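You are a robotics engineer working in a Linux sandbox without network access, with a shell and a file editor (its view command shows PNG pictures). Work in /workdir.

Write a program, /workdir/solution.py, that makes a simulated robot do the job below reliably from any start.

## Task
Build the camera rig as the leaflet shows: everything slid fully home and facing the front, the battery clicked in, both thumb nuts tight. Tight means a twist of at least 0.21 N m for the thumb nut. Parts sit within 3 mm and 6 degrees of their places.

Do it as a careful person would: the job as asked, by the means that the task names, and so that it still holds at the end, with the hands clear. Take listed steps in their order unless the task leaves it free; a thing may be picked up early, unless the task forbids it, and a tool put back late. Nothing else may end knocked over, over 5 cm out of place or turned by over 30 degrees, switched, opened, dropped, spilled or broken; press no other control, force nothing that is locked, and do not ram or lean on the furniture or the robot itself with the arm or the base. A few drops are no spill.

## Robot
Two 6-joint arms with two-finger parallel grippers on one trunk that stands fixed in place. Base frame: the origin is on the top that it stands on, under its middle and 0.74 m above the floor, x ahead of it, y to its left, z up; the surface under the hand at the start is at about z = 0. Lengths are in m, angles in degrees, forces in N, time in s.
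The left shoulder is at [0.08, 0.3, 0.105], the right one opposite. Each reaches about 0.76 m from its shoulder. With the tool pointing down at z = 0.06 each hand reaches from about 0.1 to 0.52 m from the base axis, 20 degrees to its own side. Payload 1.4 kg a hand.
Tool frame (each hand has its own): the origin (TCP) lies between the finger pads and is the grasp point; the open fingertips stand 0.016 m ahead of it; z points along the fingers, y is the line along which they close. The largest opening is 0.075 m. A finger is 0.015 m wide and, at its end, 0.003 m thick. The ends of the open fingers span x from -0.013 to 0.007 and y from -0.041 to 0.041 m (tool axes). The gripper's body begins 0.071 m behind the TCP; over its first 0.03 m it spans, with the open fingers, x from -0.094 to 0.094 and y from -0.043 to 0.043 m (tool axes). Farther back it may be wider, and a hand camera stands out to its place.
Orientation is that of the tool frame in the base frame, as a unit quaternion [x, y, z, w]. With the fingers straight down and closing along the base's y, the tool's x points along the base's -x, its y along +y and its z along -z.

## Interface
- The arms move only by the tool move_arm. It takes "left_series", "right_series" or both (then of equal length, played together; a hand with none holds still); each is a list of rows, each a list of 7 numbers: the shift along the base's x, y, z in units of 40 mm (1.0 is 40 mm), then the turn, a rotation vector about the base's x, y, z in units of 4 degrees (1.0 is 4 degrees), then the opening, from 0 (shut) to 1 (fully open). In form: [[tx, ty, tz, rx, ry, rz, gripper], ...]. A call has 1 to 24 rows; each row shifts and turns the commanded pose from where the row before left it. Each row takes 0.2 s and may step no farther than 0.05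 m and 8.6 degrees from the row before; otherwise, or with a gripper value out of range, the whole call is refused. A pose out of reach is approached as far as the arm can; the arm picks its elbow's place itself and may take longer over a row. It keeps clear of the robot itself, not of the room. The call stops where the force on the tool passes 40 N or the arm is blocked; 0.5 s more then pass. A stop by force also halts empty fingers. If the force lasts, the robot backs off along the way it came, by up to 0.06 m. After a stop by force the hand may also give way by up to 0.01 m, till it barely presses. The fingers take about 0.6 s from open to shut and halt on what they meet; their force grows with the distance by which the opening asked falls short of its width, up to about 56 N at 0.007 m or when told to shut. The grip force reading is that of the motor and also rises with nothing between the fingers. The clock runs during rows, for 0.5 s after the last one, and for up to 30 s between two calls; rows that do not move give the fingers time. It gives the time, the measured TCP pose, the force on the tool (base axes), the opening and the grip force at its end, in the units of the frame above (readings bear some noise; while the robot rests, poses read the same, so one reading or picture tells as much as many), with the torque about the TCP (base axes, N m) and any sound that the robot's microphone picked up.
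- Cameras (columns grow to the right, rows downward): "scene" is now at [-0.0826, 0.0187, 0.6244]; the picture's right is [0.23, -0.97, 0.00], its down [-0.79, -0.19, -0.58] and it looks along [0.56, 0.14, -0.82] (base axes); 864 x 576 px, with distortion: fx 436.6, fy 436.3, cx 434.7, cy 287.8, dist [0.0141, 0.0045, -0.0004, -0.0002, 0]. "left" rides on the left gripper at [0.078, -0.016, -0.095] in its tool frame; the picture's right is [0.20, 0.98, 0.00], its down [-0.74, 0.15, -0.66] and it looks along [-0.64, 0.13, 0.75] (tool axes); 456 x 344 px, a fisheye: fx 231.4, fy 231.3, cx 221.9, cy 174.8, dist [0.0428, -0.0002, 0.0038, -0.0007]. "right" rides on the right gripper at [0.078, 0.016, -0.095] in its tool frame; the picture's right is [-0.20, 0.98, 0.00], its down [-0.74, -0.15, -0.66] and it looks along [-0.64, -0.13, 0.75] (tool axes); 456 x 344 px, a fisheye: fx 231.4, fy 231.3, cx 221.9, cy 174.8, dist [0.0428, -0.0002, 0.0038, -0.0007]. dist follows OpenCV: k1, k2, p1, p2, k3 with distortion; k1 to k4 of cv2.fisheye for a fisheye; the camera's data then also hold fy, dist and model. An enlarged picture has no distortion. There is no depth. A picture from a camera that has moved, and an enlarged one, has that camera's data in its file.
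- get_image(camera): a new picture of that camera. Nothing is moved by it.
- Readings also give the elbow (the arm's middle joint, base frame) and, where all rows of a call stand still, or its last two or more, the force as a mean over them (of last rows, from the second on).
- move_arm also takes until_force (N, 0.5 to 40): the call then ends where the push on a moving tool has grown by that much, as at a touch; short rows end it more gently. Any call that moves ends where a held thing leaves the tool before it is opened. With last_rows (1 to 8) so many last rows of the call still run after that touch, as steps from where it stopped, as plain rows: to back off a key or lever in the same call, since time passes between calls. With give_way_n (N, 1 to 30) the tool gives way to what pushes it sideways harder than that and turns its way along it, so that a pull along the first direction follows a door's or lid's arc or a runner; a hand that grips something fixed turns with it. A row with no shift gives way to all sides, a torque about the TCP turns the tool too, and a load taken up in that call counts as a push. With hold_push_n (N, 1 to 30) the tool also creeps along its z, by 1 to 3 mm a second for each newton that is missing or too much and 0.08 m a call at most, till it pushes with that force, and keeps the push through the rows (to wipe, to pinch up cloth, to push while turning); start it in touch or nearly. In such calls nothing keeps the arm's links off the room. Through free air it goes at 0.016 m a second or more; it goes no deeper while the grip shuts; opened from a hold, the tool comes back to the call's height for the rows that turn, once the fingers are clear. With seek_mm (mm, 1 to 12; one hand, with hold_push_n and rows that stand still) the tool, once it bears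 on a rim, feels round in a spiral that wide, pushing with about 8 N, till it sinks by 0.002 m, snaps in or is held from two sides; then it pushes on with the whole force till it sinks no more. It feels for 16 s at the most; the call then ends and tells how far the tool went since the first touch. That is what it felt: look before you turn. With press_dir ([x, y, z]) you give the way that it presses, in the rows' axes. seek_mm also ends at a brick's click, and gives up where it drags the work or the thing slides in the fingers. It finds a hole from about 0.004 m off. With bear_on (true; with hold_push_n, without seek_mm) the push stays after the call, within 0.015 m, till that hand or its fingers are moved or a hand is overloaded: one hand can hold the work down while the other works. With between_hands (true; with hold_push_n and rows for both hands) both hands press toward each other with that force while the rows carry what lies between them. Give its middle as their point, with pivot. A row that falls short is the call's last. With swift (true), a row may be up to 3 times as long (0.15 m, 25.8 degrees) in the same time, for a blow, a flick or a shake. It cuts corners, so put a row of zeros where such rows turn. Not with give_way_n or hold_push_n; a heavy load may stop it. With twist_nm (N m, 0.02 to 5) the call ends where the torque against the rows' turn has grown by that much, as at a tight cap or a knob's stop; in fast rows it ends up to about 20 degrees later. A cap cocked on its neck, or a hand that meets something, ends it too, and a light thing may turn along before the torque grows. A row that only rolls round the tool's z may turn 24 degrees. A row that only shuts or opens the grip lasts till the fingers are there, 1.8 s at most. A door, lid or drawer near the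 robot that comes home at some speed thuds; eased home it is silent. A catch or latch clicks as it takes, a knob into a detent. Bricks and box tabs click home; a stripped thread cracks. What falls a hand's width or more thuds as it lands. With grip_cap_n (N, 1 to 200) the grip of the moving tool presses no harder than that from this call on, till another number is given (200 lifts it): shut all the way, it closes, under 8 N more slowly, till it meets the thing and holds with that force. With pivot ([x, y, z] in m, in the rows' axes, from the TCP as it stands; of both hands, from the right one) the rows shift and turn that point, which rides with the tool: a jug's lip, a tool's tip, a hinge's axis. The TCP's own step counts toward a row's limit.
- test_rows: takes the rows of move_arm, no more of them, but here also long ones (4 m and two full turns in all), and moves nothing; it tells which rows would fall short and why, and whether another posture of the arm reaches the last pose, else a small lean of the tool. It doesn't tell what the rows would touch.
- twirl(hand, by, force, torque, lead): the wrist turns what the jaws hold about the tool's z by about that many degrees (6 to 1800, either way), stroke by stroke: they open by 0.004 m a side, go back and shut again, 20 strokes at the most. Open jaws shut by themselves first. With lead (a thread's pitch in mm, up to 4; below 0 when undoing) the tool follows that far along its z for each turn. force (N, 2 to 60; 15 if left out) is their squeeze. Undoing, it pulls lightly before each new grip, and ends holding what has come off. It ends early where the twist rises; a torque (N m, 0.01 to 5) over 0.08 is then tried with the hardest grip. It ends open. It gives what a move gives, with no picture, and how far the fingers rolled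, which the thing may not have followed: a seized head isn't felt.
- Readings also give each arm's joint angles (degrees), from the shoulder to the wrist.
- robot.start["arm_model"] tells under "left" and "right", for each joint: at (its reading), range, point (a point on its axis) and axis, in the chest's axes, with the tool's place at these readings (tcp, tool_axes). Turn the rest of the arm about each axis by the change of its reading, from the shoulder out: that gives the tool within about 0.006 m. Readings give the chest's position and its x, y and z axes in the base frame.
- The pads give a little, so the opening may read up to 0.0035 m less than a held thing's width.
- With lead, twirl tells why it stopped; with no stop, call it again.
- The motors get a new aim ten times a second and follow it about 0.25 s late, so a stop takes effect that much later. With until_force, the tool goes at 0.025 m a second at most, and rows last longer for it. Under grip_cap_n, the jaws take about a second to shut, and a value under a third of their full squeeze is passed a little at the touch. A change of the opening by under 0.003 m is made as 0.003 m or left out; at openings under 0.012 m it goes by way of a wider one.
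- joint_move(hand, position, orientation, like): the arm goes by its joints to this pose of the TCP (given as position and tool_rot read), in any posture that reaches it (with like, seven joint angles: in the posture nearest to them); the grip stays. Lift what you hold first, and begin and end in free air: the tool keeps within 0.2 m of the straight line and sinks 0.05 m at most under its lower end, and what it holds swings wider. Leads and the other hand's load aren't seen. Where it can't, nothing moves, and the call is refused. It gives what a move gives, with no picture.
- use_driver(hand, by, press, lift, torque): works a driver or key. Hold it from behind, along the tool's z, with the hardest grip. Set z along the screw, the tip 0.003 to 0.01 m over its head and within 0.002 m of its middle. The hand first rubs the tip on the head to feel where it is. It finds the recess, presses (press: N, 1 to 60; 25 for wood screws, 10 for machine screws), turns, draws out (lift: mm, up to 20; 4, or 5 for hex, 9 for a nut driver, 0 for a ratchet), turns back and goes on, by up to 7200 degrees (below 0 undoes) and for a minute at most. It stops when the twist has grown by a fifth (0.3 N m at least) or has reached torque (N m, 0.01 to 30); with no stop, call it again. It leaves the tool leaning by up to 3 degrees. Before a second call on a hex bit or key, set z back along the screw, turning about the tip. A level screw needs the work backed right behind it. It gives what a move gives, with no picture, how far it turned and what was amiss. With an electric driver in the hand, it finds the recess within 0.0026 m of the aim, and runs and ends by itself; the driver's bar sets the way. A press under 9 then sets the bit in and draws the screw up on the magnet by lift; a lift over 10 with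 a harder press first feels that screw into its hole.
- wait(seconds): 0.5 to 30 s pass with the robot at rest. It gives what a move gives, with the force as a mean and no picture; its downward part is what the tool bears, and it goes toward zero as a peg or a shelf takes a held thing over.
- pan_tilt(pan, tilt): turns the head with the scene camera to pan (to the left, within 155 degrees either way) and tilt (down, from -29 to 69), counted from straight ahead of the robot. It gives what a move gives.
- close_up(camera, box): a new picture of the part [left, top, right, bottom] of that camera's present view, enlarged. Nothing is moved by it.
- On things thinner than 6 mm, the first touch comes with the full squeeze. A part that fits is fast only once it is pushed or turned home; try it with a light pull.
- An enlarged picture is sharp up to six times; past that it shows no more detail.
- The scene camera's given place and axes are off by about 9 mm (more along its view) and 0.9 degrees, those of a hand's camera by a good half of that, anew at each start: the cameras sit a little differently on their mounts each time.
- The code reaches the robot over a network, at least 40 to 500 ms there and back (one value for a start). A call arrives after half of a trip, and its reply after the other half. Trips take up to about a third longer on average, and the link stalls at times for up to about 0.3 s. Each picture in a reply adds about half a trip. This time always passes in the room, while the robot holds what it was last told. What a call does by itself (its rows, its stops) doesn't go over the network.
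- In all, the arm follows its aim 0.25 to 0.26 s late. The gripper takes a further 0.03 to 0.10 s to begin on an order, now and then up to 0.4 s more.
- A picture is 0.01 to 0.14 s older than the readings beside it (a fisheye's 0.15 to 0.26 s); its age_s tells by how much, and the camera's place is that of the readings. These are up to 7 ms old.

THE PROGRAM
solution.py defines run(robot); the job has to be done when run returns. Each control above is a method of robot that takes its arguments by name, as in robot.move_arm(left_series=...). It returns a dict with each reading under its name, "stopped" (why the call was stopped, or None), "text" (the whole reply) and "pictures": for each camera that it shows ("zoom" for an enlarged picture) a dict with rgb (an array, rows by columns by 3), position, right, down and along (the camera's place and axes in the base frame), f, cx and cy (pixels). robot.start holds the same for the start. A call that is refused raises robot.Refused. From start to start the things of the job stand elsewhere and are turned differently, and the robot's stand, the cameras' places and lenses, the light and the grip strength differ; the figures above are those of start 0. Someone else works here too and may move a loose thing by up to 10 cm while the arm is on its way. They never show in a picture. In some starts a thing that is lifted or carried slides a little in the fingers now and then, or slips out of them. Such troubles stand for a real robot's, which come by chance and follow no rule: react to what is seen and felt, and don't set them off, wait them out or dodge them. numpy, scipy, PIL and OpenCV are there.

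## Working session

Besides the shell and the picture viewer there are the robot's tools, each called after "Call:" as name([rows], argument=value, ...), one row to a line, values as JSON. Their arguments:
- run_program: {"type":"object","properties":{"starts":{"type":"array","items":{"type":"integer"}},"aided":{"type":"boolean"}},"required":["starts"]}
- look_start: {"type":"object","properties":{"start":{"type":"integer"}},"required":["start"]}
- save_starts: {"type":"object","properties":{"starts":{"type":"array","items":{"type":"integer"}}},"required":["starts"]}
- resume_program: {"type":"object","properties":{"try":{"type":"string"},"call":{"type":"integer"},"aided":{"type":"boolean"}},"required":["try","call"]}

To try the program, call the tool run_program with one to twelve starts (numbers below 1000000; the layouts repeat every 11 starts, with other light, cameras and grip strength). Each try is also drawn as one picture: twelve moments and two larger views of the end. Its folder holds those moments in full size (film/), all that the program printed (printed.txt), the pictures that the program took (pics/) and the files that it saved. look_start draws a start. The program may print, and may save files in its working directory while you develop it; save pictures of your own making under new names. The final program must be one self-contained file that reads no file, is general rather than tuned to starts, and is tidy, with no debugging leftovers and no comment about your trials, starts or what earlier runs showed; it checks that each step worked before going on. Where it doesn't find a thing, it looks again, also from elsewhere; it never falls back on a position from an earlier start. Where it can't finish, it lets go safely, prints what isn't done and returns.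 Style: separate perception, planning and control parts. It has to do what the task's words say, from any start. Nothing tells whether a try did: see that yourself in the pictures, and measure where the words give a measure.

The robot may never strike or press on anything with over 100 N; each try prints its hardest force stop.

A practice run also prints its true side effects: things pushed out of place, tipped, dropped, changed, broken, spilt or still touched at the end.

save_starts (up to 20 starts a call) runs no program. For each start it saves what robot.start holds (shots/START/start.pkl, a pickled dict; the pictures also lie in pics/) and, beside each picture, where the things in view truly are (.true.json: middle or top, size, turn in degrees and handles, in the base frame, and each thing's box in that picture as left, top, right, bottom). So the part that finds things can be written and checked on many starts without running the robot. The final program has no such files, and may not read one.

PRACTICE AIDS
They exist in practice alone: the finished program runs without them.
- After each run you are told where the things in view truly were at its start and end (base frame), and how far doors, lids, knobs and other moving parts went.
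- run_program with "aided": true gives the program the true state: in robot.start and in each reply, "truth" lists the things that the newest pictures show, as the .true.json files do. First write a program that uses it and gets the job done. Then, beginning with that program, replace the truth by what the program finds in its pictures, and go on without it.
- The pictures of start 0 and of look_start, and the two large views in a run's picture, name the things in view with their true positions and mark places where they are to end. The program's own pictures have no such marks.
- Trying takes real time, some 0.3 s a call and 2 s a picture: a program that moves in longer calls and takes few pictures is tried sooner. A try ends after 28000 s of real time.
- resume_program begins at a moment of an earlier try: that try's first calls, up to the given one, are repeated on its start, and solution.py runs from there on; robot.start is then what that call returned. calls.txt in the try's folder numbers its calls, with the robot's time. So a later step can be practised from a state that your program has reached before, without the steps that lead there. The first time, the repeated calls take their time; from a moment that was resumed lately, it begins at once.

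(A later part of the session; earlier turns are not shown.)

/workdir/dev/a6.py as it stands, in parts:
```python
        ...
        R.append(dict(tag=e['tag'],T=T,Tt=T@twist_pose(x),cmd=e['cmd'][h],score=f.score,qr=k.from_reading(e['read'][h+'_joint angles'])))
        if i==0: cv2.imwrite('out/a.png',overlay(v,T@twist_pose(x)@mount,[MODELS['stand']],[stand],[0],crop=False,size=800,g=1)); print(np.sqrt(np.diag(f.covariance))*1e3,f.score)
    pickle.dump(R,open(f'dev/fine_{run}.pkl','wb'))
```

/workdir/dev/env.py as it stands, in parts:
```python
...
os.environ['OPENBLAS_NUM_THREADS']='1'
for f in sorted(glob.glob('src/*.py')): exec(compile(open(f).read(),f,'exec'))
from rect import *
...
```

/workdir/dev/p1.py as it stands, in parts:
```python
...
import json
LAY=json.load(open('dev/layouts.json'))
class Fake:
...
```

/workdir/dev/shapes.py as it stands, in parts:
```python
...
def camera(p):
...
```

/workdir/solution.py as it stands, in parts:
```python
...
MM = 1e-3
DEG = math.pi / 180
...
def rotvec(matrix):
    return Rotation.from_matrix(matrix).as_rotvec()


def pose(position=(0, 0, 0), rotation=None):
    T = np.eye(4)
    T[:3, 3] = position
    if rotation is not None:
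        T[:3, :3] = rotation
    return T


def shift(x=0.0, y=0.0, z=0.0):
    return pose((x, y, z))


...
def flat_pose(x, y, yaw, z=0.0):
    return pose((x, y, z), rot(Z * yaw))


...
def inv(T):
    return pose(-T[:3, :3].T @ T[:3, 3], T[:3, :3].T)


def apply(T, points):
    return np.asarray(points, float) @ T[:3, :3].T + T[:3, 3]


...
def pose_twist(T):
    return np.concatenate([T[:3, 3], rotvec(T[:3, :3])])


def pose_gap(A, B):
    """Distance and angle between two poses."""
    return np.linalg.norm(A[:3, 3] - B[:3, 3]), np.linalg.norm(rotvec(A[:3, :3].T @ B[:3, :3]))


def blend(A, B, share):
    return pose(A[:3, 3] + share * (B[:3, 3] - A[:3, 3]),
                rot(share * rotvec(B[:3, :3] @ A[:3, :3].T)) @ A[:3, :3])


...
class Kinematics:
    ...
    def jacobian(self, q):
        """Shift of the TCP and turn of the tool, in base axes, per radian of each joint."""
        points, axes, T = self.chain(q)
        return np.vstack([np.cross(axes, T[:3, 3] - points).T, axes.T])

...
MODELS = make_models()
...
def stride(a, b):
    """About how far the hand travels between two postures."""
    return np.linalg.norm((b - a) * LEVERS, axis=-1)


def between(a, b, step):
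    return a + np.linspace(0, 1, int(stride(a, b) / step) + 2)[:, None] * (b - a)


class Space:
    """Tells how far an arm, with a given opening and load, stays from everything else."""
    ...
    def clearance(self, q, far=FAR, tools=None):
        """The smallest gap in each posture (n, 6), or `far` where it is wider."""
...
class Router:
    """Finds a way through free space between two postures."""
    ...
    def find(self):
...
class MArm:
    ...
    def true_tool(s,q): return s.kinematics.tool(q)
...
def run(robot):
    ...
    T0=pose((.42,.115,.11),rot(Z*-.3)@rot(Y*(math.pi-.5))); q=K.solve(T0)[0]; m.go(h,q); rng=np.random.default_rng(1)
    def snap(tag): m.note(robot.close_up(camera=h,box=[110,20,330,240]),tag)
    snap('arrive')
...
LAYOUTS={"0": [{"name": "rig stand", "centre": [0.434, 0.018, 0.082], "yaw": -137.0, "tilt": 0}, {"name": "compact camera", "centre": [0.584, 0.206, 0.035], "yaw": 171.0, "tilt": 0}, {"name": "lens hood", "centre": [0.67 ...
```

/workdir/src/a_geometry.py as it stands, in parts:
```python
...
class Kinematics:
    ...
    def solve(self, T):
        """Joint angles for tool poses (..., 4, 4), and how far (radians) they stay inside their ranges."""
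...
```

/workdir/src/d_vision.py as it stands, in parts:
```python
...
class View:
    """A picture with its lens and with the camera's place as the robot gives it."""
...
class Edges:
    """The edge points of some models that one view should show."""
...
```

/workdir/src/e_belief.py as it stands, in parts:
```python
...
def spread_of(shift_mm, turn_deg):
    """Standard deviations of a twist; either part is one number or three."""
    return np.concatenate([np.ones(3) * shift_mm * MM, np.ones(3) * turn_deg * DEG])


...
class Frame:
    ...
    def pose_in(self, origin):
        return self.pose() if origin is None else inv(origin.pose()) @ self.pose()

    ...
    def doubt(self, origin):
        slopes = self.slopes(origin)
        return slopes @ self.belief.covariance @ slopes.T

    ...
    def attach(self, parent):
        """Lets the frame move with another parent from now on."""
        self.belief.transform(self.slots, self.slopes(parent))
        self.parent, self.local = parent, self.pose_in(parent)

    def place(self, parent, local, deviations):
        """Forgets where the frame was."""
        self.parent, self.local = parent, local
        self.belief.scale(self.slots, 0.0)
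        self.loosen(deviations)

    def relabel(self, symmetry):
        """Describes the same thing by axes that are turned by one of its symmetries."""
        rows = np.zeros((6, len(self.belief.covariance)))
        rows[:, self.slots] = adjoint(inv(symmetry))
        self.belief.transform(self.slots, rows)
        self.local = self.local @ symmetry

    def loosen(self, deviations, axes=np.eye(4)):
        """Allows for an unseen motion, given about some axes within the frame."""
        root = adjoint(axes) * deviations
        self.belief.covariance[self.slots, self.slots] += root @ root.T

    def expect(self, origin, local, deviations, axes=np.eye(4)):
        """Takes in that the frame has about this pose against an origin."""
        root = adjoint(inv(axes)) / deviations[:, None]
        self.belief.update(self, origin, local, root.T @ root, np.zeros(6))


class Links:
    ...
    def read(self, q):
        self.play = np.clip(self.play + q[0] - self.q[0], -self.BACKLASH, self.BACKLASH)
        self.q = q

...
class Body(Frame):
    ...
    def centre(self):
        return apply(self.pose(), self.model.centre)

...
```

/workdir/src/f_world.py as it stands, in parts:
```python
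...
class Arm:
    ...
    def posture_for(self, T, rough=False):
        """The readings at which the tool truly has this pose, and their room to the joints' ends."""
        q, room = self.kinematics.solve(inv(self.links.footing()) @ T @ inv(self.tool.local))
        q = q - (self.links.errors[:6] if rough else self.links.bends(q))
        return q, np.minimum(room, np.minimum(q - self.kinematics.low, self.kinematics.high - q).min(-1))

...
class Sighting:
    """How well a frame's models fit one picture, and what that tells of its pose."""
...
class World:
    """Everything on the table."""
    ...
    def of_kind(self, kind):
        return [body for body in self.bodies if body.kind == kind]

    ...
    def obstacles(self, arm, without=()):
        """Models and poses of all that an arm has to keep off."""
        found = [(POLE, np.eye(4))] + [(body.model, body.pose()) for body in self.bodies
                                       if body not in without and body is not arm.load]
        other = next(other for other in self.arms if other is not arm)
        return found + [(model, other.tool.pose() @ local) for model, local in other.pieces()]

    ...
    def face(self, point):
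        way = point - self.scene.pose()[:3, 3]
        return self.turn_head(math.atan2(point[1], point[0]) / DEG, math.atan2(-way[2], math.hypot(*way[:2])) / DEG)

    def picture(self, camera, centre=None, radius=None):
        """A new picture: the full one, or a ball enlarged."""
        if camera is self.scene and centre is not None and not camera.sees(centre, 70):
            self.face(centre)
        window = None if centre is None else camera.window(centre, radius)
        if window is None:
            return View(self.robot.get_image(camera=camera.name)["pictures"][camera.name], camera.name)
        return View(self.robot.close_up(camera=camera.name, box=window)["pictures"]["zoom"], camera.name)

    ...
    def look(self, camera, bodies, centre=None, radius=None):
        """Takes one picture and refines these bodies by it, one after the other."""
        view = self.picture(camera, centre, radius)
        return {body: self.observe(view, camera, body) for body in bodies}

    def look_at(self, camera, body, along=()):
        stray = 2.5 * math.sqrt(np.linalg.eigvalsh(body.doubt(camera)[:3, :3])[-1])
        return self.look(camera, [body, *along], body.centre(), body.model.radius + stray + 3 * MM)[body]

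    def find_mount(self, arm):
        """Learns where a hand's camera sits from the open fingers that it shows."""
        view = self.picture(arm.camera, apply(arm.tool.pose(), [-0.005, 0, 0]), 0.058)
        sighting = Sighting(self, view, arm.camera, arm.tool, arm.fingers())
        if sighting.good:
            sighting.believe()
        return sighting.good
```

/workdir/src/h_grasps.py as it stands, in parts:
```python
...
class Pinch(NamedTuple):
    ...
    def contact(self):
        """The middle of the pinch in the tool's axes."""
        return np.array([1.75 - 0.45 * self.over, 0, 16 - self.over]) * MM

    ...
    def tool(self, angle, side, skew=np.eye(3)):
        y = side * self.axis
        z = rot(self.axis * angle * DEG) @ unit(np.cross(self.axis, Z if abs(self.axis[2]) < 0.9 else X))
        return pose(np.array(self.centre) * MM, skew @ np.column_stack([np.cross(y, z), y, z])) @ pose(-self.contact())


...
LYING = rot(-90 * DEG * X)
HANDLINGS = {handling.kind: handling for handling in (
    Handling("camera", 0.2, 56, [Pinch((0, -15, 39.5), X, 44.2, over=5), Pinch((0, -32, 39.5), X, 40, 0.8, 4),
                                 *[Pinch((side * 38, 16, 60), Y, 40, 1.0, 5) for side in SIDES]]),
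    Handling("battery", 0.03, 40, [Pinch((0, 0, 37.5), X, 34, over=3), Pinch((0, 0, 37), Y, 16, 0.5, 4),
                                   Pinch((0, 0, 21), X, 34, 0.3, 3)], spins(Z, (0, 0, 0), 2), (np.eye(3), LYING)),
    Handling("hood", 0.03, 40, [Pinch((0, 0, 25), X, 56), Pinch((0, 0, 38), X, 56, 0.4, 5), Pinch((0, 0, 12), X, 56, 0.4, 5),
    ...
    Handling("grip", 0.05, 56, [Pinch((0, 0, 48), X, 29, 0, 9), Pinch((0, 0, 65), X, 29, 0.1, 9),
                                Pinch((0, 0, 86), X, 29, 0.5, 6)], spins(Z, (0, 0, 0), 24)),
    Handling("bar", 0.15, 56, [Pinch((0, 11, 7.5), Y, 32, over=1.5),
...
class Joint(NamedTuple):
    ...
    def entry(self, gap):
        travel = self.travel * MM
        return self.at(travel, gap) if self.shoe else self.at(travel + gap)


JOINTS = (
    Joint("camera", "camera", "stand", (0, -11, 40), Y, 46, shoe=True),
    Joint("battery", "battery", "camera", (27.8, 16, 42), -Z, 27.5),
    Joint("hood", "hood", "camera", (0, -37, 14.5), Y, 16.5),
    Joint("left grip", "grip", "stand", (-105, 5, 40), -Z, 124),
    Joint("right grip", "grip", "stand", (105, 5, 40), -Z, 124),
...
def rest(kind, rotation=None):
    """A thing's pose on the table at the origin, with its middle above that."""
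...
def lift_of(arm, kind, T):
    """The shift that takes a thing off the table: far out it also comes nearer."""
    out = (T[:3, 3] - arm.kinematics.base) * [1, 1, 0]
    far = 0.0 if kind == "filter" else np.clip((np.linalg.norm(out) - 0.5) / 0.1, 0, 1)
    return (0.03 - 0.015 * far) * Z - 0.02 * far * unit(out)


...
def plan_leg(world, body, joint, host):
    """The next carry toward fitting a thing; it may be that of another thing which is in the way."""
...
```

```bash
cd /workdir; sed -i 's/Pinch((0, 0, 86), X, 29, 0.5, 6)/Pinch((0, 0, 89), X, 29, 0.5, 6)/' src/h_grasps.py
cat > src/i_control.py <<'E'


# =====================================================================================
# Control: moving a soft arm with friction in its joints
# =====================================================================================

class Trouble(Exception):
    """A step did not work; it may be tried anew."""


class Driver:
    """Moves one arm. Postures are those that the joints should read; the commands lie beyond them."""

    STIFFNESS = np.array([80.0, 80, 80, 5, 5, 5])
    FRICTION = np.array([0.25, 0.45, 0.55, 0.52, 0.42, 0.35]) * DEG
    ROWS = 24

    def __init__(self, world, arm):
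        self.world, self.robot, self.arm, self.kinematics = world, world.robot, arm, arm.kinematics
        self.command, self.opening, self.squeeze = arm.q.copy(), WIDEST, None
        self.lean, self.sag, self.friction = np.zeros(6), np.zeros(6), self.FRICTION.copy()
        self.sounds = ""

    def rows(self, commands):
        """Rows of move_arm through some commanded postures, split where they are too long."""
        rows, before = [], self.kinematics.tool(self.command)
        for q in commands:
            q = np.clip(q, self.kinematics.low + 0.3 * DEG, self.kinematics.high - 0.3 * DEG)
            q[2] = max(q[2], 17 * DEG)
            distance, angle = pose_gap(before, self.kinematics.tool(q))
            count = int(max(distance / 0.045, angle / (7.5 * DEG))) + 1
            for T in self.kinematics.tool(np.linspace(self.command, q, count + 1)[1:]):
                rows.append([*(T[:3, 3] - before[:3, 3]) / 0.04, *rotvec(T[:3, :3] @ before[:3, :3].T) / (4 * DEG),
                             self.opening / WIDEST])
                before = T
            self.command = q
        return np.array(rows).tolist()

    def send(self, commands, **options):
        rows = self.rows(commands)
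        for first in range(0, len(rows), self.ROWS):
            reply = self.robot.move_arm(**{self.arm.hand + "_series": rows[first:first + self.ROWS]}, **options)
            self.world.read(reply)
            self.reply = reply
            if reply["stopped"]:
                self.command, self.lean = self.arm.q.copy(), np.zeros(6)
                raise Trouble(f"the {self.arm.hand} arm was stopped: {reply['stopped']}")

    def give(self, q, force, point, moment=np.zeros(3)):
        """How far the commands must lie beyond a posture for the hand to exert a force at a point of the tool."""
        lever = self.kinematics.tool(q)[:3, :3] @ point
        return self.kinematics.jacobian(q).T @ np.concatenate([force, np.cross(lever, force) + moment]) / self.STIFFNESS

    def bearing(self, q):
        """The part of the command that carries the load."""
        load = self.arm.load
        if load is None:
            return self.sag
        return self.sag + self.give(q, 9.81 * HANDLINGS[load.kind].mass * Z, apply(load.local, load.model.centre))

    def commands(self, postures):
        found, before = [], self.arm.q
        for q in postures:
            self.lean = np.clip(self.lean + (q - before) / (0.15 * DEG), -1, 1)
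            found.append(q + self.lean * self.friction + self.bearing(q))
            before = q
        return found

    def follow(self, postures, free=True):
        """Passes through postures, one a row. In free air it learns from where the joints come to rest."""
        start, commands = self.arm.q, self.commands(postures)
        self.send(commands + commands[-1:])
        miss = postures[-1] - self.arm.q
        if free:
            moved = (np.abs(self.lean) > 0.99) & ((np.abs(self.arm.q - start) > 0.1 * DEG) | (len(postures) > 6))
            lesson = np.clip(miss, -0.6 * DEG, 0.6 * DEG) * moved
            self.sag += 0.4 * lesson
            self.friction = np.clip(self.friction + 0.15 * lesson * self.lean, 0.6 * self.FRICTION, 1.8 * self.FRICTION)
        return miss

    def posture(self, T):
        q, room = self.arm.posture_for(T)
        if np.min(room) < 0:
            raise Trouble(f"a pose is out of the {self.arm.hand} arm's reach")
        return q

    def line(self, goal, step=8 * MM, start=None):
        """Postures along the straight way to a true tool pose."""
        start = self.arm.true_tool(self.arm.q) if start is None else start
        distance, angle = pose_gap(start, goal)
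        count = int(max(distance, 0.15 * angle) / step) + 1
        return self.posture(np.array([blend(start, goal, (i + 1) / count) for i in range(count)]))

    def glide(self, goal, step=8 * MM, free=True):
        return self.follow(self.line(goal, step), free)

    def space(self, without=()):
        load = self.arm.load
        return Space(self.arm, self.world.obstacles(self.arm, without), self.world.wall, self.opening,
                     None if load is None else (load.model, load.local))

    def travel(self, goal):
        """Goes through free space to a posture, the slower the nearer it is to something."""
        space = self.space()
        way = Router(space, self.arm.q, goal).find() or Router(space, self.arm.q, goal, 0.01).find()
        if way is None:
            raise Trouble(f"there is no free way for the {self.arm.hand} arm")
        postures = []
        for a, b in zip(way, way[1:]):
            fine = between(a, b, 4 * MM)
            along = stride(a, fine)
            pace = np.clip(4 * MM + 0.7 * space.clearance(fine), 6 * MM, 0.04)
            pace[[0, -1]] = np.minimum(pace[[0, -1]], 0.01)
            pace = np.sqrt((pace ** 2 + 0.012 * np.abs(along[:, None] - along)).min(1))
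            times = np.concatenate([[0], np.cumsum(np.diff(along) / pace[1:])])
            shares = np.interp(np.linspace(0, times[-1], int(times[-1]) + 2)[1:], times, np.linspace(0, 1, len(fine)))
            postures += list(a + shares[:, None] * (b - a))
        if np.abs(self.follow(postures)).max() > 3 * DEG:
            raise Trouble(f"the {self.arm.hand} arm has met something")

    def set_fingers(self, opening, squeeze=None):
        self.opening = opening
        options = {} if squeeze in (None, self.squeeze) else {"grip_cap_n": squeeze}
        self.squeeze = squeeze or self.squeeze
        self.send([self.command] * 3, **options)

    def park(self):
        """Folds the arm away to its own side."""
        space = self.space()
        postures = np.array([[-self.kinematics.sign * swing, -25, 100, 75, 0, 0] for swing in (110, 125, 95, 140)]) * DEG
        goal = postures[space.clearance(postures).argmax()]
        if stride(goal, self.arm.q) > 0.05:
            self.travel(goal)
E
cat > src/j_skills.py <<'E'


# =====================================================================================
# Control: the skills
# =====================================================================================

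class Worker:
    """Takes, puts down and fits things."""

    def __init__(self, world):
        self.world = world
        self.drivers = {arm: Driver(world, arm) for arm in world.arms}

    def use(self, arm):
        """An arm's driver, once the other arm is out of its way."""
        for other, driver in self.drivers.items():
            if other is not arm:
                driver.park()
        return self.drivers[arm]

    def pick(self, leg):
        world, body, arm, grasp = self.world, leg.body, leg.arm, leg.grasp
        driver, handling = self.use(arm), HANDLINGS[body.kind]
        body.relabel(leg.symmetry)
        leg = leg._replace(symmetry=np.eye(4))

        def aim(back):
            return body.pose() @ grasp.tool @ shift(z=-back)

        driver.opening = grasp.pinch.opening()
        driver.travel(driver.posture(aim(0.045)))
        for back in (0.02, 0.0):
            body.loosen(spread_of(np.array([0.5, 0.5, 0]), np.array([0, 0, 0.5])))
            if not world.look_at(arm.camera, body).good:
                raise Trouble(f"the {body.kind} is not where it was")
            driver.glide(aim(back))
        if pose_gap(arm.tool.pose(), aim(0))[0] > 1.5 * MM:
            driver.glide(aim(0))
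        self.log('at grasp', pose_twist(inv(aim(0)) @ arm.tool.pose()))
        driver.set_fingers(0.0, handling.squeeze)
        self.log('width', arm.width, grasp.pinch.width, driver.reply[arm.hand + '_grasp_force'])
        if abs(arm.width - grasp.pinch.width * MM) > 5 * MM:
            raise Trouble(f"the fingers have missed the {body.kind}")
        lift = pose(lift_of(arm, body.kind, body.pose()))
        self.take(arm, body, grasp)
        driver.glide(lift @ arm.tool.pose(), free=False)
        self.check_load(arm)

    def take(self, arm, body, grasp):
        """The thing now rides in the fingers, which have centred it."""
        body.attach(arm.tool)
        arm.load = body
        pads = grasp.tool @ pose(grasp.pinch.contact())
        body.loosen(spread_of(np.array([0.7, 3, 0.7]), np.array([3, 2, 3]) * (1 + 3 * grasp.skewed)), pads)
        body.expect(arm.tool, inv(grasp.tool), spread_of(np.array([50, 0.3, 50]), np.array([1, 50, 1]) * (1 + 20 * grasp.skewed)), pads)

    def check_load(self, arm):
        body = arm.load
        seen = self.world.look_at(arm.camera, body)
        self.log('in hand', seen.score, pose_twist(inv(seen.seen) @ body.pose_in(arm.camera)), np.sqrt(np.diag(body.doubt(arm.tool))))

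    def tool_for(self, arm, T):
        """The tool's pose that gives its load this pose."""
        return T @ inv(arm.load.local)

    def let_go(self, arm, parent, gap=12 * MM):
        driver, body = self.drivers[arm], arm.load
        body.attach(parent)
        arm.load = None
        opening = min(WIDEST, arm.width + gap)
        driver.opening = opening
        driver.follow([arm.q] * 3, free=False)
        driver.glide(arm.tool.pose() @ shift(z=-0.035), free=False)

    def put(self, arm, goal):
        driver, body = self.drivers[arm], arm.load
        driver.travel(driver.posture(self.tool_for(arm, pose(lift_of(arm, body.kind, goal)) @ goal)))
        self.check_load(arm)
        self.world.look_at(self.world.scene, body)
        driver.glide(self.tool_for(arm, shift(z=4 * MM) @ goal))
        driver.glide(self.tool_for(arm, shift(z=-2 * MM) @ goal), 3 * MM, free=False)
        self.log('put', pose_twist(inv(goal) @ body.pose()))
        self.let_go(arm, None)
        body.loosen(spread_of(2, 3), pose(body.model.centre))
        level = pose(rotation=body.pose()[:3, :3].T)
        body.expect(None, goal, spread_of(np.array([50, 50, 0.2]), np.array([0.2, 0.2, 50])), pose(body.model.centre) @ level)
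        if not self.world.look_at(arm.camera, body).good:
            raise Trouble(f"the {body.kind} does not stand as it was put down")

    def fetch(self, body, joint, host):
        """Gets a thing into a hand in a grasp that can fit it."""
        for _ in range(5):
            leg = plan_leg(self.world, body, joint, host)
            if leg is None:
                raise Trouble(f"no grasp takes the {body.kind} to its seat")
            self.log('leg', leg.body.kind, self.world.note)
            self.pick(leg)
            if leg.goal is None:
                return leg
            self.put(leg.arm, leg.goal)
        raise Trouble(f"the {body.kind} does not come into a fitting grasp")
E
cat > dev/hooks.py <<'E'


# ---- development hooks ----
import pickle, io, os, sys, time, json
np.set_printoptions(precision=2, suppress=True, linewidth=200)
class Counted:
    def __init__(s, robot, n=0): s.r = robot; s.n = n; s.start = robot.start; s.Refused = robot.Refused; s.truth = {}; s.last = None
    def __getattr__(s, name):
        f = getattr(s.r, name)
        def g(**k):
            r = f(**k); s.n += 1; s.last = r
            if r.get('truth'): s.truth = r['truth']
            if name != 'close_up' and name != 'get_image':
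                t = r.get('text', '')
                extra = [l for l in t.split('\n') if any(w in l.lower() for w in ('sound', 'heard', 'click', 'thud', 'slip', 'short'))]
                if extra: say('   text:', ' | '.join(extra)[:300])
            return r
        return g
ROBOT = None
LOG = open('log.txt', 'w')
def fmt(a):
    if isinstance(a, np.ndarray) and a.shape == (6,): return '[' + ' '.join(f'{v:.1f}' for v in a / spread_of(1, 1)) + ']'
    if isinstance(a, (float, np.floating)): return f'{a:.4g}'
    return str(a)
def say(*a): LOG.write(f'{ROBOT.n if ROBOT else 0} ' + ' '.join(map(fmt, a)) + '\n'); LOG.flush()
Worker.log = lambda s, *a: say(*a)
SHARED = {**{'M' + k: v for k, v in MODELS.items()}, **{'H' + k: v for k, v in HANDLINGS.items()}}
class P(pickle.Pickler):
    def persistent_id(s, o):
        if isinstance(o, Counted): return 'robot'
        if isinstance(o, type) and globals().get(o.__name__) is o and o.__module__ == World.__module__: return 'C' + o.__name__
        if isinstance(o, (Model, Handling)): return next(k for k, v in SHARED.items() if v is o)
class U(pickle.Unpickler):
    def persistent_load(s, k): return ROBOT if k == 'robot' else globals()[k[1:]] if k[0] == 'C' else SHARED[k]
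def _gs(s): return {**s.__dict__, 'rgb': None, '_levels': []}
View.__getstate__ = _gs
def save(state, tag):
    with open(f'state_{tag.replace(" ", "_")}.pkl', 'wb') as f: pickle.dump(ROBOT.n, f); P(f).dump(state)
    say('SAVED', tag)
def load(path):
    with open(path, 'rb') as f: ROBOT.n = pickle.load(f); return U(f).load()
_init = Sighting.__init__
SHOTS = [0]
def _sight(s, world, view, camera, frame, pieces, leeway=None):
    _init(s, world, view, camera, frame, pieces, leeway)
    name = getattr(frame, 'kind', 'tool')
    if s.length > 0 and CFG.get('draw', 1):
        cams, poses = s.fit.place(s.fit.x); e = Edges(view, cams[0], s.fit.models, poses, s.fit.wanted, 3, 1500)
        if not hasattr(view, 'ov'): view.ov = (255 * (view.rgb[:, :, ::-1] / 255.) ** .6).astype('u1').copy(); view.n = ROBOT.n
        for x, y in np.rint(e.pixels).astype(int):
            if 0 <= y < view.ov.shape[0] and 0 <= x < view.ov.shape[1]: view.ov[y, x] = (255, 0, 255) if s.good else (0, 255, 255)
        cv2.imwrite(f'ov{view.n:04d}.jpg', view.ov, [1, 90])
    say('     see', camera.name[0], name, f'{s.score:.2f} {s.length*1e3:.0f}mm', s.fit.x, '' if s.good else 'BAD')
Sighting.__init__ = _sight
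def kind_of(n): return {'leaflet': 'easel'}.get(n.split()[-1], n.split()[-1])
def truth_world(robot):
    w = World(robot); tr = robot.start['truth']; tr = tr['things'] if isinstance(tr, dict) else tr
    st = next(t for t in tr if 'stand' in t['name'])
    lay = min(LAYOUTS.values(), key=lambda l: np.linalg.norm(np.array(l[0]['centre']) - st['centre']))
    for t in lay:
        n = kind_of(t['name']); T = flat_pose(*t['centre'][:2], t['yaw'] * DEG, .005 if n == 'filter' else 0)
        if t['tilt']: T = T @ rest(n, LYING)
        b = w.add(n, T, spread_of(0.1, 0.1)); b.loosen(spread_of(np.array([1.5, 1.5, 0]), np.array([0, 0, 1])), pose(rotation=T[:3, :3].T))
        if n == 'easel': w.wall = np.r_[-T[:3, 1], T[:3, 1] @ T[:3, 3] + .2]
    w.on_table = np.array([b.pose()[:2, 3] for b in w.bodies] + [a.kinematics.base[:2] for a in w.arms])
    return w
def truth_of(body):
    tr = ROBOT.truth; tr = tr['things'] if isinstance(tr, dict) else tr
    c = [t for t in tr if kind_of(t['name']) == body.kind]
    return min(c, key=lambda t: np.linalg.norm(body.centre() - t['centre'])) if c else None
E
cat > dev/build.py <<'E'
import sys,glob,json
main=sys.argv[1]; cfg=dict(a.split('=',1) for a in sys.argv[2:])
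for k,v in cfg.items():
    try: cfg[k]=eval(v)
    except Exception: pass
s=''.join(open(f).read() for f in sorted(glob.glob('src/*.py')))
s+='\nCFG = '+repr(cfg)+'\nLAYOUTS = '+repr(json.load(open('dev/layouts.json')))+'\n'+open('dev/hooks.py').read()+open(main).read()
compile(s,'solution.py','exec'); open('solution.py','w').write(s)
E
cat > dev/m1.py <<'E'
def run(robot):
    global ROBOT
    ROBOT = Counted(robot); w = truth_world(ROBOT); k = Worker(w)
    print(os.getcwd(), os.path.exists('/workdir/dev/hooks.py'), __name__)
    for a in w.arms: w.find_mount(a)
    for d in k.drivers.values(): d.park()
    stand = w.of_kind('stand')[0]; w.face(stand.centre())
    for b in [stand] + [b for b in w.bodies if b.kind in ('camera', 'bar', 'light', 'holder')]: w.look_at(w.scene, b)
    save(k, 'start')
    j = JOINTS[0]; body = w.of_kind('camera')[0]
    leg = k.fetch(body, j, stand); d = k.drivers[leg.arm]; arm = leg.arm
    d.travel(d.posture(k.tool_for(arm, stand.pose() @ j.entry(.02))))
    k.check_load(arm)
    w.look(arm.camera, [stand, body]); w.look_at(w.scene, stand, [body])
    say('rel', pose_twist(inv(j.entry(.02)) @ body.pose_in(stand)), np.sqrt(np.diag(body.doubt(stand))))
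    save((k, leg), 'hover')
E
python3 dev/build.py dev/m1.py
```

```text
(no output)
```

Call:
run_program(starts=[3,0], aided=true)

```text
start 3: the program ran to its end; ended at 55 s after 28 calls; force stops 0; side effects: vr camera is still touched; picture: runs/011_start3/film.png
truly, at the start (base frame, m): rig stand middle [0.455, 0.049, 0.082], turned -136.0 degrees; compact camera middle [0.61, 0.232, 0.035], turned -101.0 degrees; lens hood middle [0.729, 0.278, 0.025], turned -5.0 degrees; wooden grip middle [0.819, 0.283, 0.048], turned 62.0 degrees; wooden grip middle [0.272, -0.206, 0.048], turned 15.0 degrees; top bar middle [0.356, 0.287, 0.009], turned 74.0 degrees; camera light middle [0.177, -0.149, 0.03], turned 114.0 degrees; colour filter middle [0.231, -0.03, 0.034], turned -109.0 degrees; shotgun microphone middle [0.232, 0.108, 0.024], turned 37.0 degrees; foam windshield middle [0.135, -0.009, 0.015], turned 165.0 degrees; camera battery middle [0.483, 0.233, 0.022], turned -111.0 degrees; thumb nut middle [0.429, 0.18, 0.008], turned -147.0 degrees; thumb nut middle [0.296, 0.044, 0.008], turned 104.0 degrees; filter holder middle [0.231, -0.03, 0.011], turned -109.0 degrees; rig leaflet middle [0.611, -0.116, 0.273], turned -135.0 degrees
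truly, at the end (base frame, m): rig stand middle [0.455, 0.049, 0.082], turned -136.0 degrees; compact camera middle [0.412, 0.092, 0.086], turned -136.0 degrees; lens hood middle [0.729, 0.278, 0.025], turned -5.0 degrees; wooden grip middle [0.819, 0.283, 0.048], turned 62.0 degrees; wooden grip middle [0.272, -0.206, 0.048], turned 15.0 degrees; top bar middle [0.356, 0.287, 0.009], turned 74.0 degrees; camera light middle [0.177, -0.149, 0.03], turned 114.0 degrees; colour filter middle [0.231, -0.03, 0.034], turned -109.0 degrees; shotgun microphone middle [0.232, 0.108, 0.024], turned 37.0 degrees; foam windshield middle [0.135, -0.009, 0.015], turned 165.0 degrees; camera battery middle [0.483, 0.233, 0.022], turned -111.0 degrees; thumb nut middle [0.429, 0.18, 0.008], turned -147.0 degrees; thumb nut middle [0.296, 0.044, 0.008], turned 104.0 degrees; filter holder middle [0.231, -0.03, 0.011], turned -109.0 degrees; rig leaflet middle [0.611, -0.116, 0.273], turned -135.0 degrees
/workdir/runs/011_start3 True <run_path>

start 0: the program ran to its end; ended at 76 s after 47 calls; force stops 0; side effects: vr camera is still touched; picture: runs/011_start0/film.png
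truly, at the start (base frame, m): rig stand middle [0.434, 0.018, 0.082], turned -137.0 degrees; compact camera middle [0.584, 0.206, 0.035], turned 171.0 degrees; lens hood middle [0.675, 0.124, 0.025], turned -105.0 degrees; wooden grip middle [0.452, 0.317, 0.048], turned -145.0 degrees; wooden grip middle [0.341, -0.185, 0.048], turned -126.0 degrees; top bar middle [0.207, 0.221, 0.009], turned -118.0 degrees; camera light middle [0.25, -0.198, 0.03], turned 55.0 degrees; colour filter middle [0.278, 0.066, 0.034], turned -164.0 degrees; shotgun microphone middle [0.19, -0.059, 0.024], turned 45.0 degrees; foam windshield middle [0.115, 0.043, 0.015], turned 119.0 degrees; camera battery middle [0.435, 0.208, 0.022], turned -126.0 degrees; thumb nut middle [0.359, 0.131, 0.008], turned -115.0 degrees; thumb nut middle [0.284, -0.093, 0.008], turned 44.0 degrees; filter holder middle [0.278, 0.066, 0.011], turned -164.0 degrees; rig leaflet middle [0.575, -0.151, 0.273], turned -135.0 degrees
truly, at the end (base frame, m): rig stand middle [0.434, 0.018, 0.082], turned -137.0 degrees; compact camera middle [0.393, 0.061, 0.091], turned -137.0 degrees; lens hood middle [0.675, 0.124, 0.025], turned -105.0 degrees; wooden grip middle [0.452, 0.317, 0.048], turned -145.0 degrees; wooden grip middle [0.341, -0.185, 0.048], turned -126.0 degrees; top bar middle [0.207, 0.221, 0.009], turned -118.0 degrees; camera light middle [0.25, -0.198, 0.03], turned 55.0 degrees; colour filter middle [0.278, 0.066, 0.034], turned -164.0 degrees; shotgun microphone middle [0.19, -0.059, 0.024], turned 45.0 degrees; foam windshield middle [0.115, 0.043, 0.015], turned 119.0 degrees; camera battery middle [0.435, 0.208, 0.022], turned -126.0 degrees; thumb nut middle [0.359, 0.131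, 0.008], turned -115.0 degrees; thumb nut middle [0.284, -0.093, 0.008], turned 44.0 degrees; filter holder middle [0.278, 0.066, 0.011], turned -164.0 degrees; rig leaflet middle [0.575, -0.151, 0.273], turned -135.0 degrees
/workdir/runs/011_start0 True <run_path>
```

```bash
cd /workdir; cat runs/011_start3/log.txt; echo; tail -n +9 runs/011_start0/log.txt; cat > dev/sh.py <<'E'
import sys,cv2,glob,numpy as np
run=glob.glob('runs/'+sys.argv[1])[0]; ims=[]; H=int(sys.argv[2])
allf=sorted(glob.glob(run+'/ov*.jpg')); fs=[]
for a in sys.argv[3:]:
    if a.startswith('-'): fs+=allf[int(a):]
    elif '-' in a: lo,hi=map(int,a.split('-')); fs+=[f for f in allf if lo<=int(f[-8:-4])<=hi]
    else: fs.append(run+'/ov%04d.jpg'%int(a))
for f in fs:
    im=cv2.imread(f); s=H/im.shape[0]; im=cv2.resize(im,None,fx=s,fy=s,interpolation=cv2.INTER_AREA if s<1 else cv2.INTER_CUBIC)[:H]
    cv2.putText(im,f[-8:-4],(2,14),0,.5,(0,255,0),1); ims.append(im)
rows=[[]]
for im in ims:
    if sum(i.shape[1] for i in rows[-1])+im.shape[1]>1400 and rows[-1]: rows.append([])
    rows[-1].append(im)
rows=[np.hstack(r) for r in rows]; W=max(r.shape[1] for r in rows)
cv2.imwrite('out/a.png',np.vstack([np.pad(r,((0,0),(0,W-r.shape[1]),(0,0))) for r in rows]))
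E
python3 dev/sh.py 011_start3 340 -7
```

```text
1      see l tool 1.37 336mm [2.7 -2.6 -1.3 -0.2 0.1 0.0] 
2      see r tool 1.18 326mm [6.0 -0.5 -3.5 -0.5 0.2 -0.2] 
9      see s stand 1.23 2759mm [5.9 0.7 -5.6 -0.1 -0.3 -0.8] 
10      see s camera 1.15 1411mm [-0.9 2.9 -1.0 -0.1 0.3 -0.4] 
11      see s bar 1.21 1341mm [-0.3 0.5 0.2 0.0 -0.1 0.1] 
12      see s light 1.08 501mm [0.6 0.3 -0.8 -0.6 -0.0 0.1] 
13      see s holder 1.20 608mm [0.1 -0.7 0.1 0.1 0.1 0.3] 
13 SAVED start
13 leg camera [('l', (0, -15, 39.5), False, 39, 0.3), ('l', (0, -15, 39.5), False, 40, 0.8)]
16      see l camera 1.06 1093mm [0.5 -5.2 -12.5 -2.9 -1.4 1.5] 
18      see l camera 1.09 895mm [-0.6 -0.4 0.5 0.0 -0.1 0.3] 
20 at grasp [-0.5 0.7 0.3 -0.1 -0.2 -0.1]
21 width 0.0432 44.2 57.2
23      see l camera 1.11 616mm [0.6 0.1 -0.3 -0.6 -0.4 -0.6] 
23 in hand 1.105 [0.5 0.1 -0.3 -0.6 -0.4 -0.5] [0.4 0.6 0.5 0.4 0.3 0.4]
26      see l camera 1.18 638mm [-0.3 -0.1 0.3 0.3 0.2 0.2] 
26 in hand 1.178 [-0.1 -0.1 0.2 0.2 0.1 0.1] [0.3 0.6 0.4 0.3 0.3 0.3]
27      see l stand 0.97 1732mm [-0.4 0.3 -0.0 0.4 -0.6 0.1] 
27      see l camera 1.06 634mm [-0.0 -0.1 0.1 0.2 0.2 0.1] 
28      see s stand 1.10 1719mm [0.0 0.0 -0.1 -0.1 -0.0 0.0] 
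28      see s camera 1.20 713mm [0.6 -0.8 -0.6 -0.2 0.2 0.1] 
28 rel [0.9 -4.1 -7.2 -1.3 0.2 0.5] [0.3 0.4 0.4 0.2 0.2 0.2]
28 SAVED hover

13 leg camera [('l', (38, 16, 60), False, 20, 1.1), ('l', (38, 16, 60), False, 20, 1.1), ('l', (0, -15, 39.5), False, 50, 0.5), ('l', (0, -15, 39.5), False, 49, 0.5)]
16      see l camera 1.17 974mm [-6.7 5.5 7.8 -0.1 3.3 -1.8] 
18      see l camera 1.14 889mm [0.2 0.5 0.6 -0.0 0.3 -0.1] 
20 at grasp [1.6 0.4 -1.3 0.1 0.1 -0.2]
21 width 0.0399 40 55.5
23      see l camera 1.13 842mm [0.3 -0.3 -1.2 -0.3 0.1 -0.0] 
23 in hand 1.129 [0.3 -0.3 -1.1 -0.2 0.0 -0.0] [0.7 0.5 0.5 0.3 0.4 0.3]
26      see l camera 1.16 837mm [-0.3 -0.6 -0.2 -0.4 0.1 0.2] 
26 in hand 1.158 [-0.2 -0.4 -0.1 -0.2 0.1 0.1] [0.6 0.4 0.5 0.3 0.3 0.3]
27      see s camera 1.13 561mm [0.8 0.7 -1.3 0.2 0.0 -0.2] 
29 put [-2.8 0.4 1.0 -0.0 0.5 -0.1]
32      see l camera 1.17 938mm [-0.6 1.2 0.9 -0.1 0.5 -0.1] 
32 leg camera [('l', (0, -15, 39.5), False, 49, 0.5), ('l', (0, -15, 39.5), False, 49, 0.5)]
35      see l camera 1.04 1014mm [1.6 -2.5 -2.3 -0.5 0.1 -0.1] 
37      see l camera 1.16 626mm [-0.7 0.3 0.2 -0.2 0.2 -0.0] 
39 at grasp [0.2 0.0 -0.7 -0.1 0.0 -0.0]
40 width 0.0431 44.2 56.1
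42      see l camera 1.15 587mm [0.2 0.7 0.1 -0.2 -0.0 0.2] 
42 in hand 1.152 [0.1 0.7 0.1 -0.2 -0.0 0.1] [0.3 0.6 0.5 0.4 0.3 0.3]
45      see l camera 1.19 589mm [-0.2 -0.3 0.1 -0.0 0.2 -0.1] 
45 in hand 1.188 [-0.1 -0.2 0.0 0.0 0.1 -0.0] [0.3 0.5 0.4 0.3 0.3 0.3]
46      see l stand 0.89 1889mm [-0.5 1.3 0.3 0.3 0.4 0.2] 
46      see l camera 1.02 561mm [0.3 -0.1 -0.2 -0.1 0.1 0.2] 
47      see s stand 1.20 1789mm [-0.0 -0.1 -0.1 -0.1 -0.1 0.0] 
47      see s camera 1.13 755mm [0.2 0.7 -0.1 0.4 0.4 -0.0] 
47 rel [0.9 -1.8 -3.9 -0.5 -0.5 -0.2] [0.3 0.4 0.3 0.2 0.2 0.2]
47 SAVED hover
```

View /workdir/out/a.png

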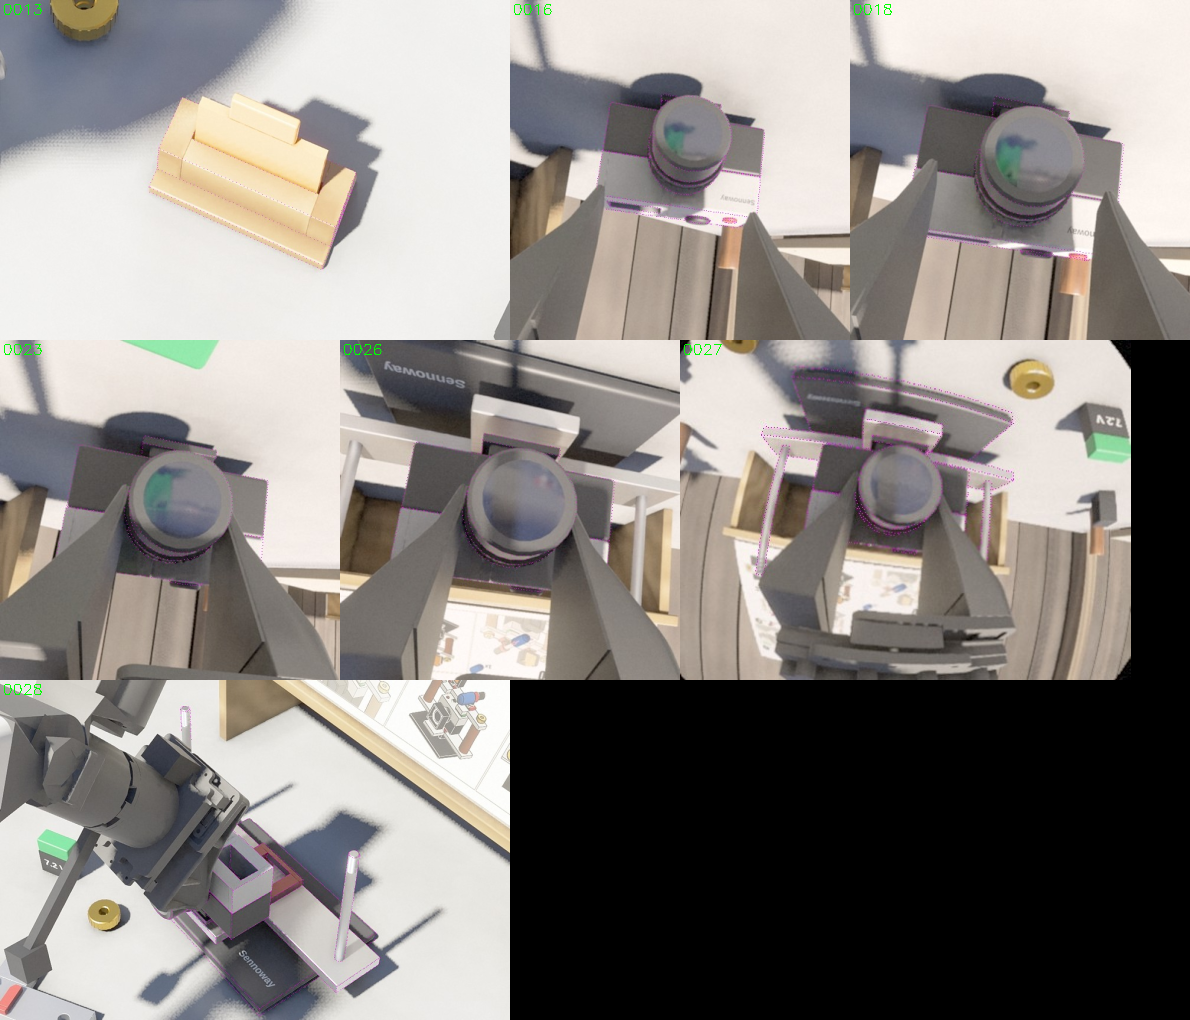

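```bash
cd /workdir; python3 - <<'E'
s=open('src/i_control.py').read()
s=s.replace('''        miss = postures[-1] - self.arm.q
        if free:''','''        miss = postures[-1] - self.arm.q
        self.log('   follow', len(postures), free, np.round(miss / DEG, 2), 'lean', np.round(self.lean, 1), 'sag', np.round(self.sag / DEG, 2))
        if free:''')
s=s.replace('''    def posture(self, T):''','''    def press(self, postures, force, point, ramp=2):
        """Passes through postures while the hand exerts a force (base axes) at a point of the tool."""
        postures = [postures[0]] * (ramp - 1) + list(postures)
        commands = [command + min(1, (i + 1) / ramp) * self.give(q, force, point)
                    for i, (q, command) in enumerate(zip(postures, self.commands(postures)))]
        self.send(commands + commands[-1:])

    def relax(self):
        """Takes the force off where the hand stands."""
        self.lean = np.zeros(6)
        self.send([self.arm.q + self.bearing(self.arm.q)] * 2)

    def exerted(self):
        """The force and the moment about the TCP that the give of the joints tells."""
        torques = self.STIFFNESS * (self.command - self.bearing(self.arm.q) - self.arm.q)
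        return np.linalg.solve(self.kinematics.jacobian(self.arm.q).T, torques)

    def posture(self, T):''')
open('src/i_control.py','w').write(s)
s=open('dev/hooks.py').read()
s=s.replace("Worker.log = lambda s, *a: say(*a)","Worker.log = lambda s, *a: say(*a)\nDriver.log = lambda s, *a: say(*a) if CFG.get('follow') else None")
open('dev/hooks.py','w').write(s)
E
cat > dev/m2.py <<'E'
def run(robot):
    global ROBOT
    ROBOT = Counted(robot); k, leg = load('/workdir/runs/011_start3/state_hover.pkl'); w = k.world; arm = leg.arm; d = k.drivers[arm]; body = arm.load
    stand = w.of_kind('stand')[0]; j = JOINTS[0]
    def rel(tag): say(tag, pose_twist(inv(j.at(0)) @ body.pose_in(stand)), 'F', np.round(stand.pose()[:3,:3].T @ d.exerted()[:3],1), np.round(stand.pose()[:3,:3].T @ d.reply[arm.hand+'_contact_force'],1))
    say('gap', (d.command - arm.q)/DEG * spread_of(1,1), d.give(arm.q, 9.81*.1*Z, apply(body.local, body.model.centre))/DEG*spread_of(1,1))
    for g in (.01, .005, .004):
        d.glide(k.tool_for(arm, stand.pose() @ j.entry(g))); rel('hover')
    w.look(arm.camera, [stand, body]); rel('looked')
    d.glide(k.tool_for(arm, stand.pose() @ j.entry(-.001)), 2*MM, free=False); rel('down')
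    R = stand.pose()[:3,:3]; foot = apply(body.local, [0, .016, 0])
    d.press(d.line(k.tool_for(arm, stand.pose() @ j.entry(0))), -2*Z, foot); rel('pressed')
    for short in (.036, .026, .016, .006, -.004):
        d.press(d.line(k.tool_for(arm, stand.pose() @ j.at(short)), 3*MM), -2*Z, foot, 1); rel(f'slide {short}')
    w.look(arm.camera, [stand, body]); rel('looked')
    for F in (3, 6, 10, 15):
        d.press([arm.q], R @ (F*Y - 1*Z), foot); rel(f'push {F}')
        d.relax(); rel('relax'); say(truth_of(stand))
    w.look(arm.camera, [stand, body]); rel('looked'); say(truth_of(stand), truth_of(body))
    k.let_go(arm, stand); body.loosen(spread_of(1,1)); w.look(arm.camera, [stand, body]); w.look_at(w.scene, stand, [body]); rel('free')
    save(k, 'camera')
E
python3 dev/build.py dev/m2.py follow=1
```

```text
(no output)
```

Call:
resume_program(try="011_start3", call=28, aided=true)

```text
start 3: the program crashed; ended at 84 s after 17 calls; force stops 0; side effects: vr camera is still touched; picture: runs/012_start3/film.png
truly, at the start (base frame, m): rig stand middle [0.455, 0.049, 0.082], turned -136.0 degrees; compact camera middle [0.61, 0.232, 0.035], turned -101.0 degrees; lens hood middle [0.729, 0.278, 0.025], turned -5.0 degrees; wooden grip middle [0.819, 0.283, 0.048], turned 62.0 degrees; wooden grip middle [0.272, -0.206, 0.048], turned 15.0 degrees; top bar middle [0.356, 0.287, 0.009], turned 74.0 degrees; camera light middle [0.177, -0.149, 0.03], turned 114.0 degrees; colour filter middle [0.231, -0.03, 0.034], turned -109.0 degrees; shotgun microphone middle [0.232, 0.108, 0.024], turned 37.0 degrees; foam windshield middle [0.135, -0.009, 0.015], turned 165.0 degrees; camera battery middle [0.483, 0.233, 0.022], turned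 -111.0 degrees; thumb nut middle [0.429, 0.18, 0.008], turned -147.0 degrees; thumb nut middle [0.296, 0.044, 0.008], turned 104.0 degrees; filter holder middle [0.231, -0.03, 0.011], turned -109.0 degrees; rig leaflet middle [0.611, -0.116, 0.273], turned -135.0 degrees
truly, at the end (base frame, m): rig stand middle [0.473, 0.033, 0.082], turned -137.0 degrees; compact camera middle [0.465, 0.042, 0.075], turned -137.0 degrees; lens hood middle [0.729, 0.278, 0.025], turned -5.0 degrees; wooden grip middle [0.819, 0.283, 0.048], turned 62.0 degrees; wooden grip middle [0.272, -0.206, 0.048], turned 15.0 degrees; top bar middle [0.356, 0.287, 0.009], turned 74.0 degrees; camera light middle [0.177, -0.149, 0.03], turned 114.0 degrees; colour filter middle [0.231, -0.03, 0.034], turned -109.0 degrees; shotgun microphone middle [0.232, 0.108, 0.024], turned 37.0 degrees; foam windshield middle [0.135, -0.009, 0.015], turned 165.0 degrees; camera battery middle [0.483, 0.233, 0.022], turned -111.0 degrees; thumb nut middle [0.429, 0.18, 0.008], turned -147.0 degrees; thumb nut middle [0.296, 0.044, 0.008], turned 104.0 degrees; filter holder middle [0.231, -0.03, 0.011], turned -109.0 degrees; rig leaflet middle [0.611, -0.116, 0.273], turned -135.0 degrees
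Traceback (most recent call last):
  File "solution.py", line 1998, in run
    d.press([arm.q], R @ (F*Y - 1*Z), foot); rel(f'push {F}')
    ~~~~~~~^^^^^^^^^^^^^^^^^^^^^^^^^^^^^^^^
  File "solution.py", line 1742, in press
    self.send(commands + commands[-1:])
    ~~~~~~~~~^^^^^^^^^^^^^^^^^^^^^^^^^^
  File "solution.py", line 1702, in send
    raise Trouble(f"the {self.arm.hand} arm was stopped: {reply['stopped']}")
<run_path>.Trouble: the left arm was stopped: stopped in row 5 (left hand): the arm was blocked; the commanded pose is now the measured one
```

```bash
cd /workdir; cat $(ls -d runs/* | tail -1)/log.txt | cut -c1-250
```

```text
28 gap [-0.4 -0.5 -0.5 -3.6 -0.3 -0.3] [0.0 -0.3 -0.3 -1.4 -0.3 -0.0]
29    follow 1 True [160.0 -340.0 -470.0 -1.7 4.6 5.7] lean [1000.0 1000.0 1000.0 -57.3 -57.3 45.8] sag [-110.0 -10.0 -310.0 -2.3 0.0 -2.3]
29 hover [3.3 -48.2 4.5 -0.7 -0.5 -0.2] F [-1.1 -0.7 -1.4] [ 0.9 -1.1 -1.9]
30    follow 1 True [100.0 -230.0 340.0 -27.5 0.6 3.4] lean [1000.0 600.0 1000.0 -57.3 -5.7 57.3] sag [-40.0 -150.0 -500.0 -2.9 1.7 -2.3]
30 hover [1.8 -46.0 4.5 -0.3 -0.2 -0.2] F [ 0.6 -4.6 -3.5] [-0.   0.4 -2.5]
31    follow 1 True [70.0 -60.0 180.0 -13.8 2.3 2.3] lean [1000.0 -600.0 1000.0 -57.3 11.5 57.3] sag [-40.0 -150.0 -500.0 -13.8 1.7 -2.3]
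31 hover [1.5 -45.6 4.2 -0.1 -0.1 -0.2] F [ 0.7 -4.6 -2.2] [-0.2 -0.4 -2.9]
32      see l stand 0.95 1637mm [-0.4 -0.3 -0.7 0.0 0.0 0.2] 
32      see l camera 1.03 644mm [0.1 -0.1 0.0 -0.1 -0.0 0.0] 
32 looked [1.8 -45.4 4.8 -0.1 -0.1 -0.3] F [ 0.7 -4.6 -2.2] [-0.2 -0.4 -2.9]
33    follow 3 False [20.0 130.0 120.0 2.9 9.2 -4.0] lean [1000.0 900.0 1000.0 -57.3 57.3 34.4] sag [-40.0 -150.0 -430.0 -19.5 1.7 -2.3]
33 down [1.0 -44.5 0.9 0.3 0.0 -0.3] F [-0.4 -1.3 -3.3] [ 0.4  0.4 -1. ]
34 pressed [0.5 -45.4 0.1 0.1 0.0 -0.2] F [-0.6 -0.2 -3.4] [0.6 1.8 0.6]
35 slide 0.036 [0.4 -41.6 0.5 -0.5 -0.1 0.3] F [-3.2 10.4 -0.1] [ 1.4 -3.9 -1.2]
36 slide 0.026 [-1.1 -30.0 0.5 -0.6 -0.1 0.2] F [-0.7  5.7 -2.1] [ 1.3 -4.7 -1.6]
37 slide 0.016 [-0.8 -20.0 0.3 -0.6 -0.1 0.2] F [-1.   6.2 -1.7] [ 1.  -4.7 -2.7]
38 slide 0.006 [-0.8 -10.3 0.3 -0.6 0.1 0.2] F [-1.9  7.6 -1.2] [ 0.2 -3.7 -1. ]
39 slide -0.004 [-0.8 -0.3 0.4 -0.5 0.2 0.3] F [-2.5  9.2 -0.5] [ 0.4 -3.8 -1.3]
40      see l stand 1.04 1744mm [0.1 -0.3 -0.6 -0.1 -0.1 -0.1] 
40      see l camera 1.02 614mm [-0.0 -0.2 0.1 0.1 0.1 0.1] 
40 looked [-0.8 -0.1 0.9 -0.3 0.3 0.4] F [-2.5  9.2 -0.5] [ 0.4 -3.8 -1.3]
41 push 3 [-0.1 1.8 2.0 0.1 0.1 0.3] F [-0.6  7.6  0.2] [ 1.3 -9.2 -0.9]
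42 relax [-0.4 0.4 1.4 -0.2 0.2 0.3] F [ 0.3 -0.6 -0.4] [-0.7  0.1 -2.1]
42 {'name': 'rig stand', 'centre': [0.455, 0.049, 0.082], 'size': [0.25, 0.13, 0.164], 'yaw': -136.0, 'tilt': 0, 'foot_top_z': [0.0, 0.164]}
43 push 6 [0.5 3.9 3.3 0.8 0.1 0.0] F [-1.   9.2  0.5] [ -0.3 -11.    2.7]
44 relax [0.4 1.1 1.6 0.2 0.2 -0.1] F [ 0.4  0.5 -0. ] [-1.1 -0.6 -2.8]
44 {'name': 'rig stand', 'centre': [0.455, 0.049, 0.082], 'size': [0.25, 0.13, 0.164], 'yaw': -136.0, 'tilt': 0, 'foot_top_z': [0.0, 0.164]}
```

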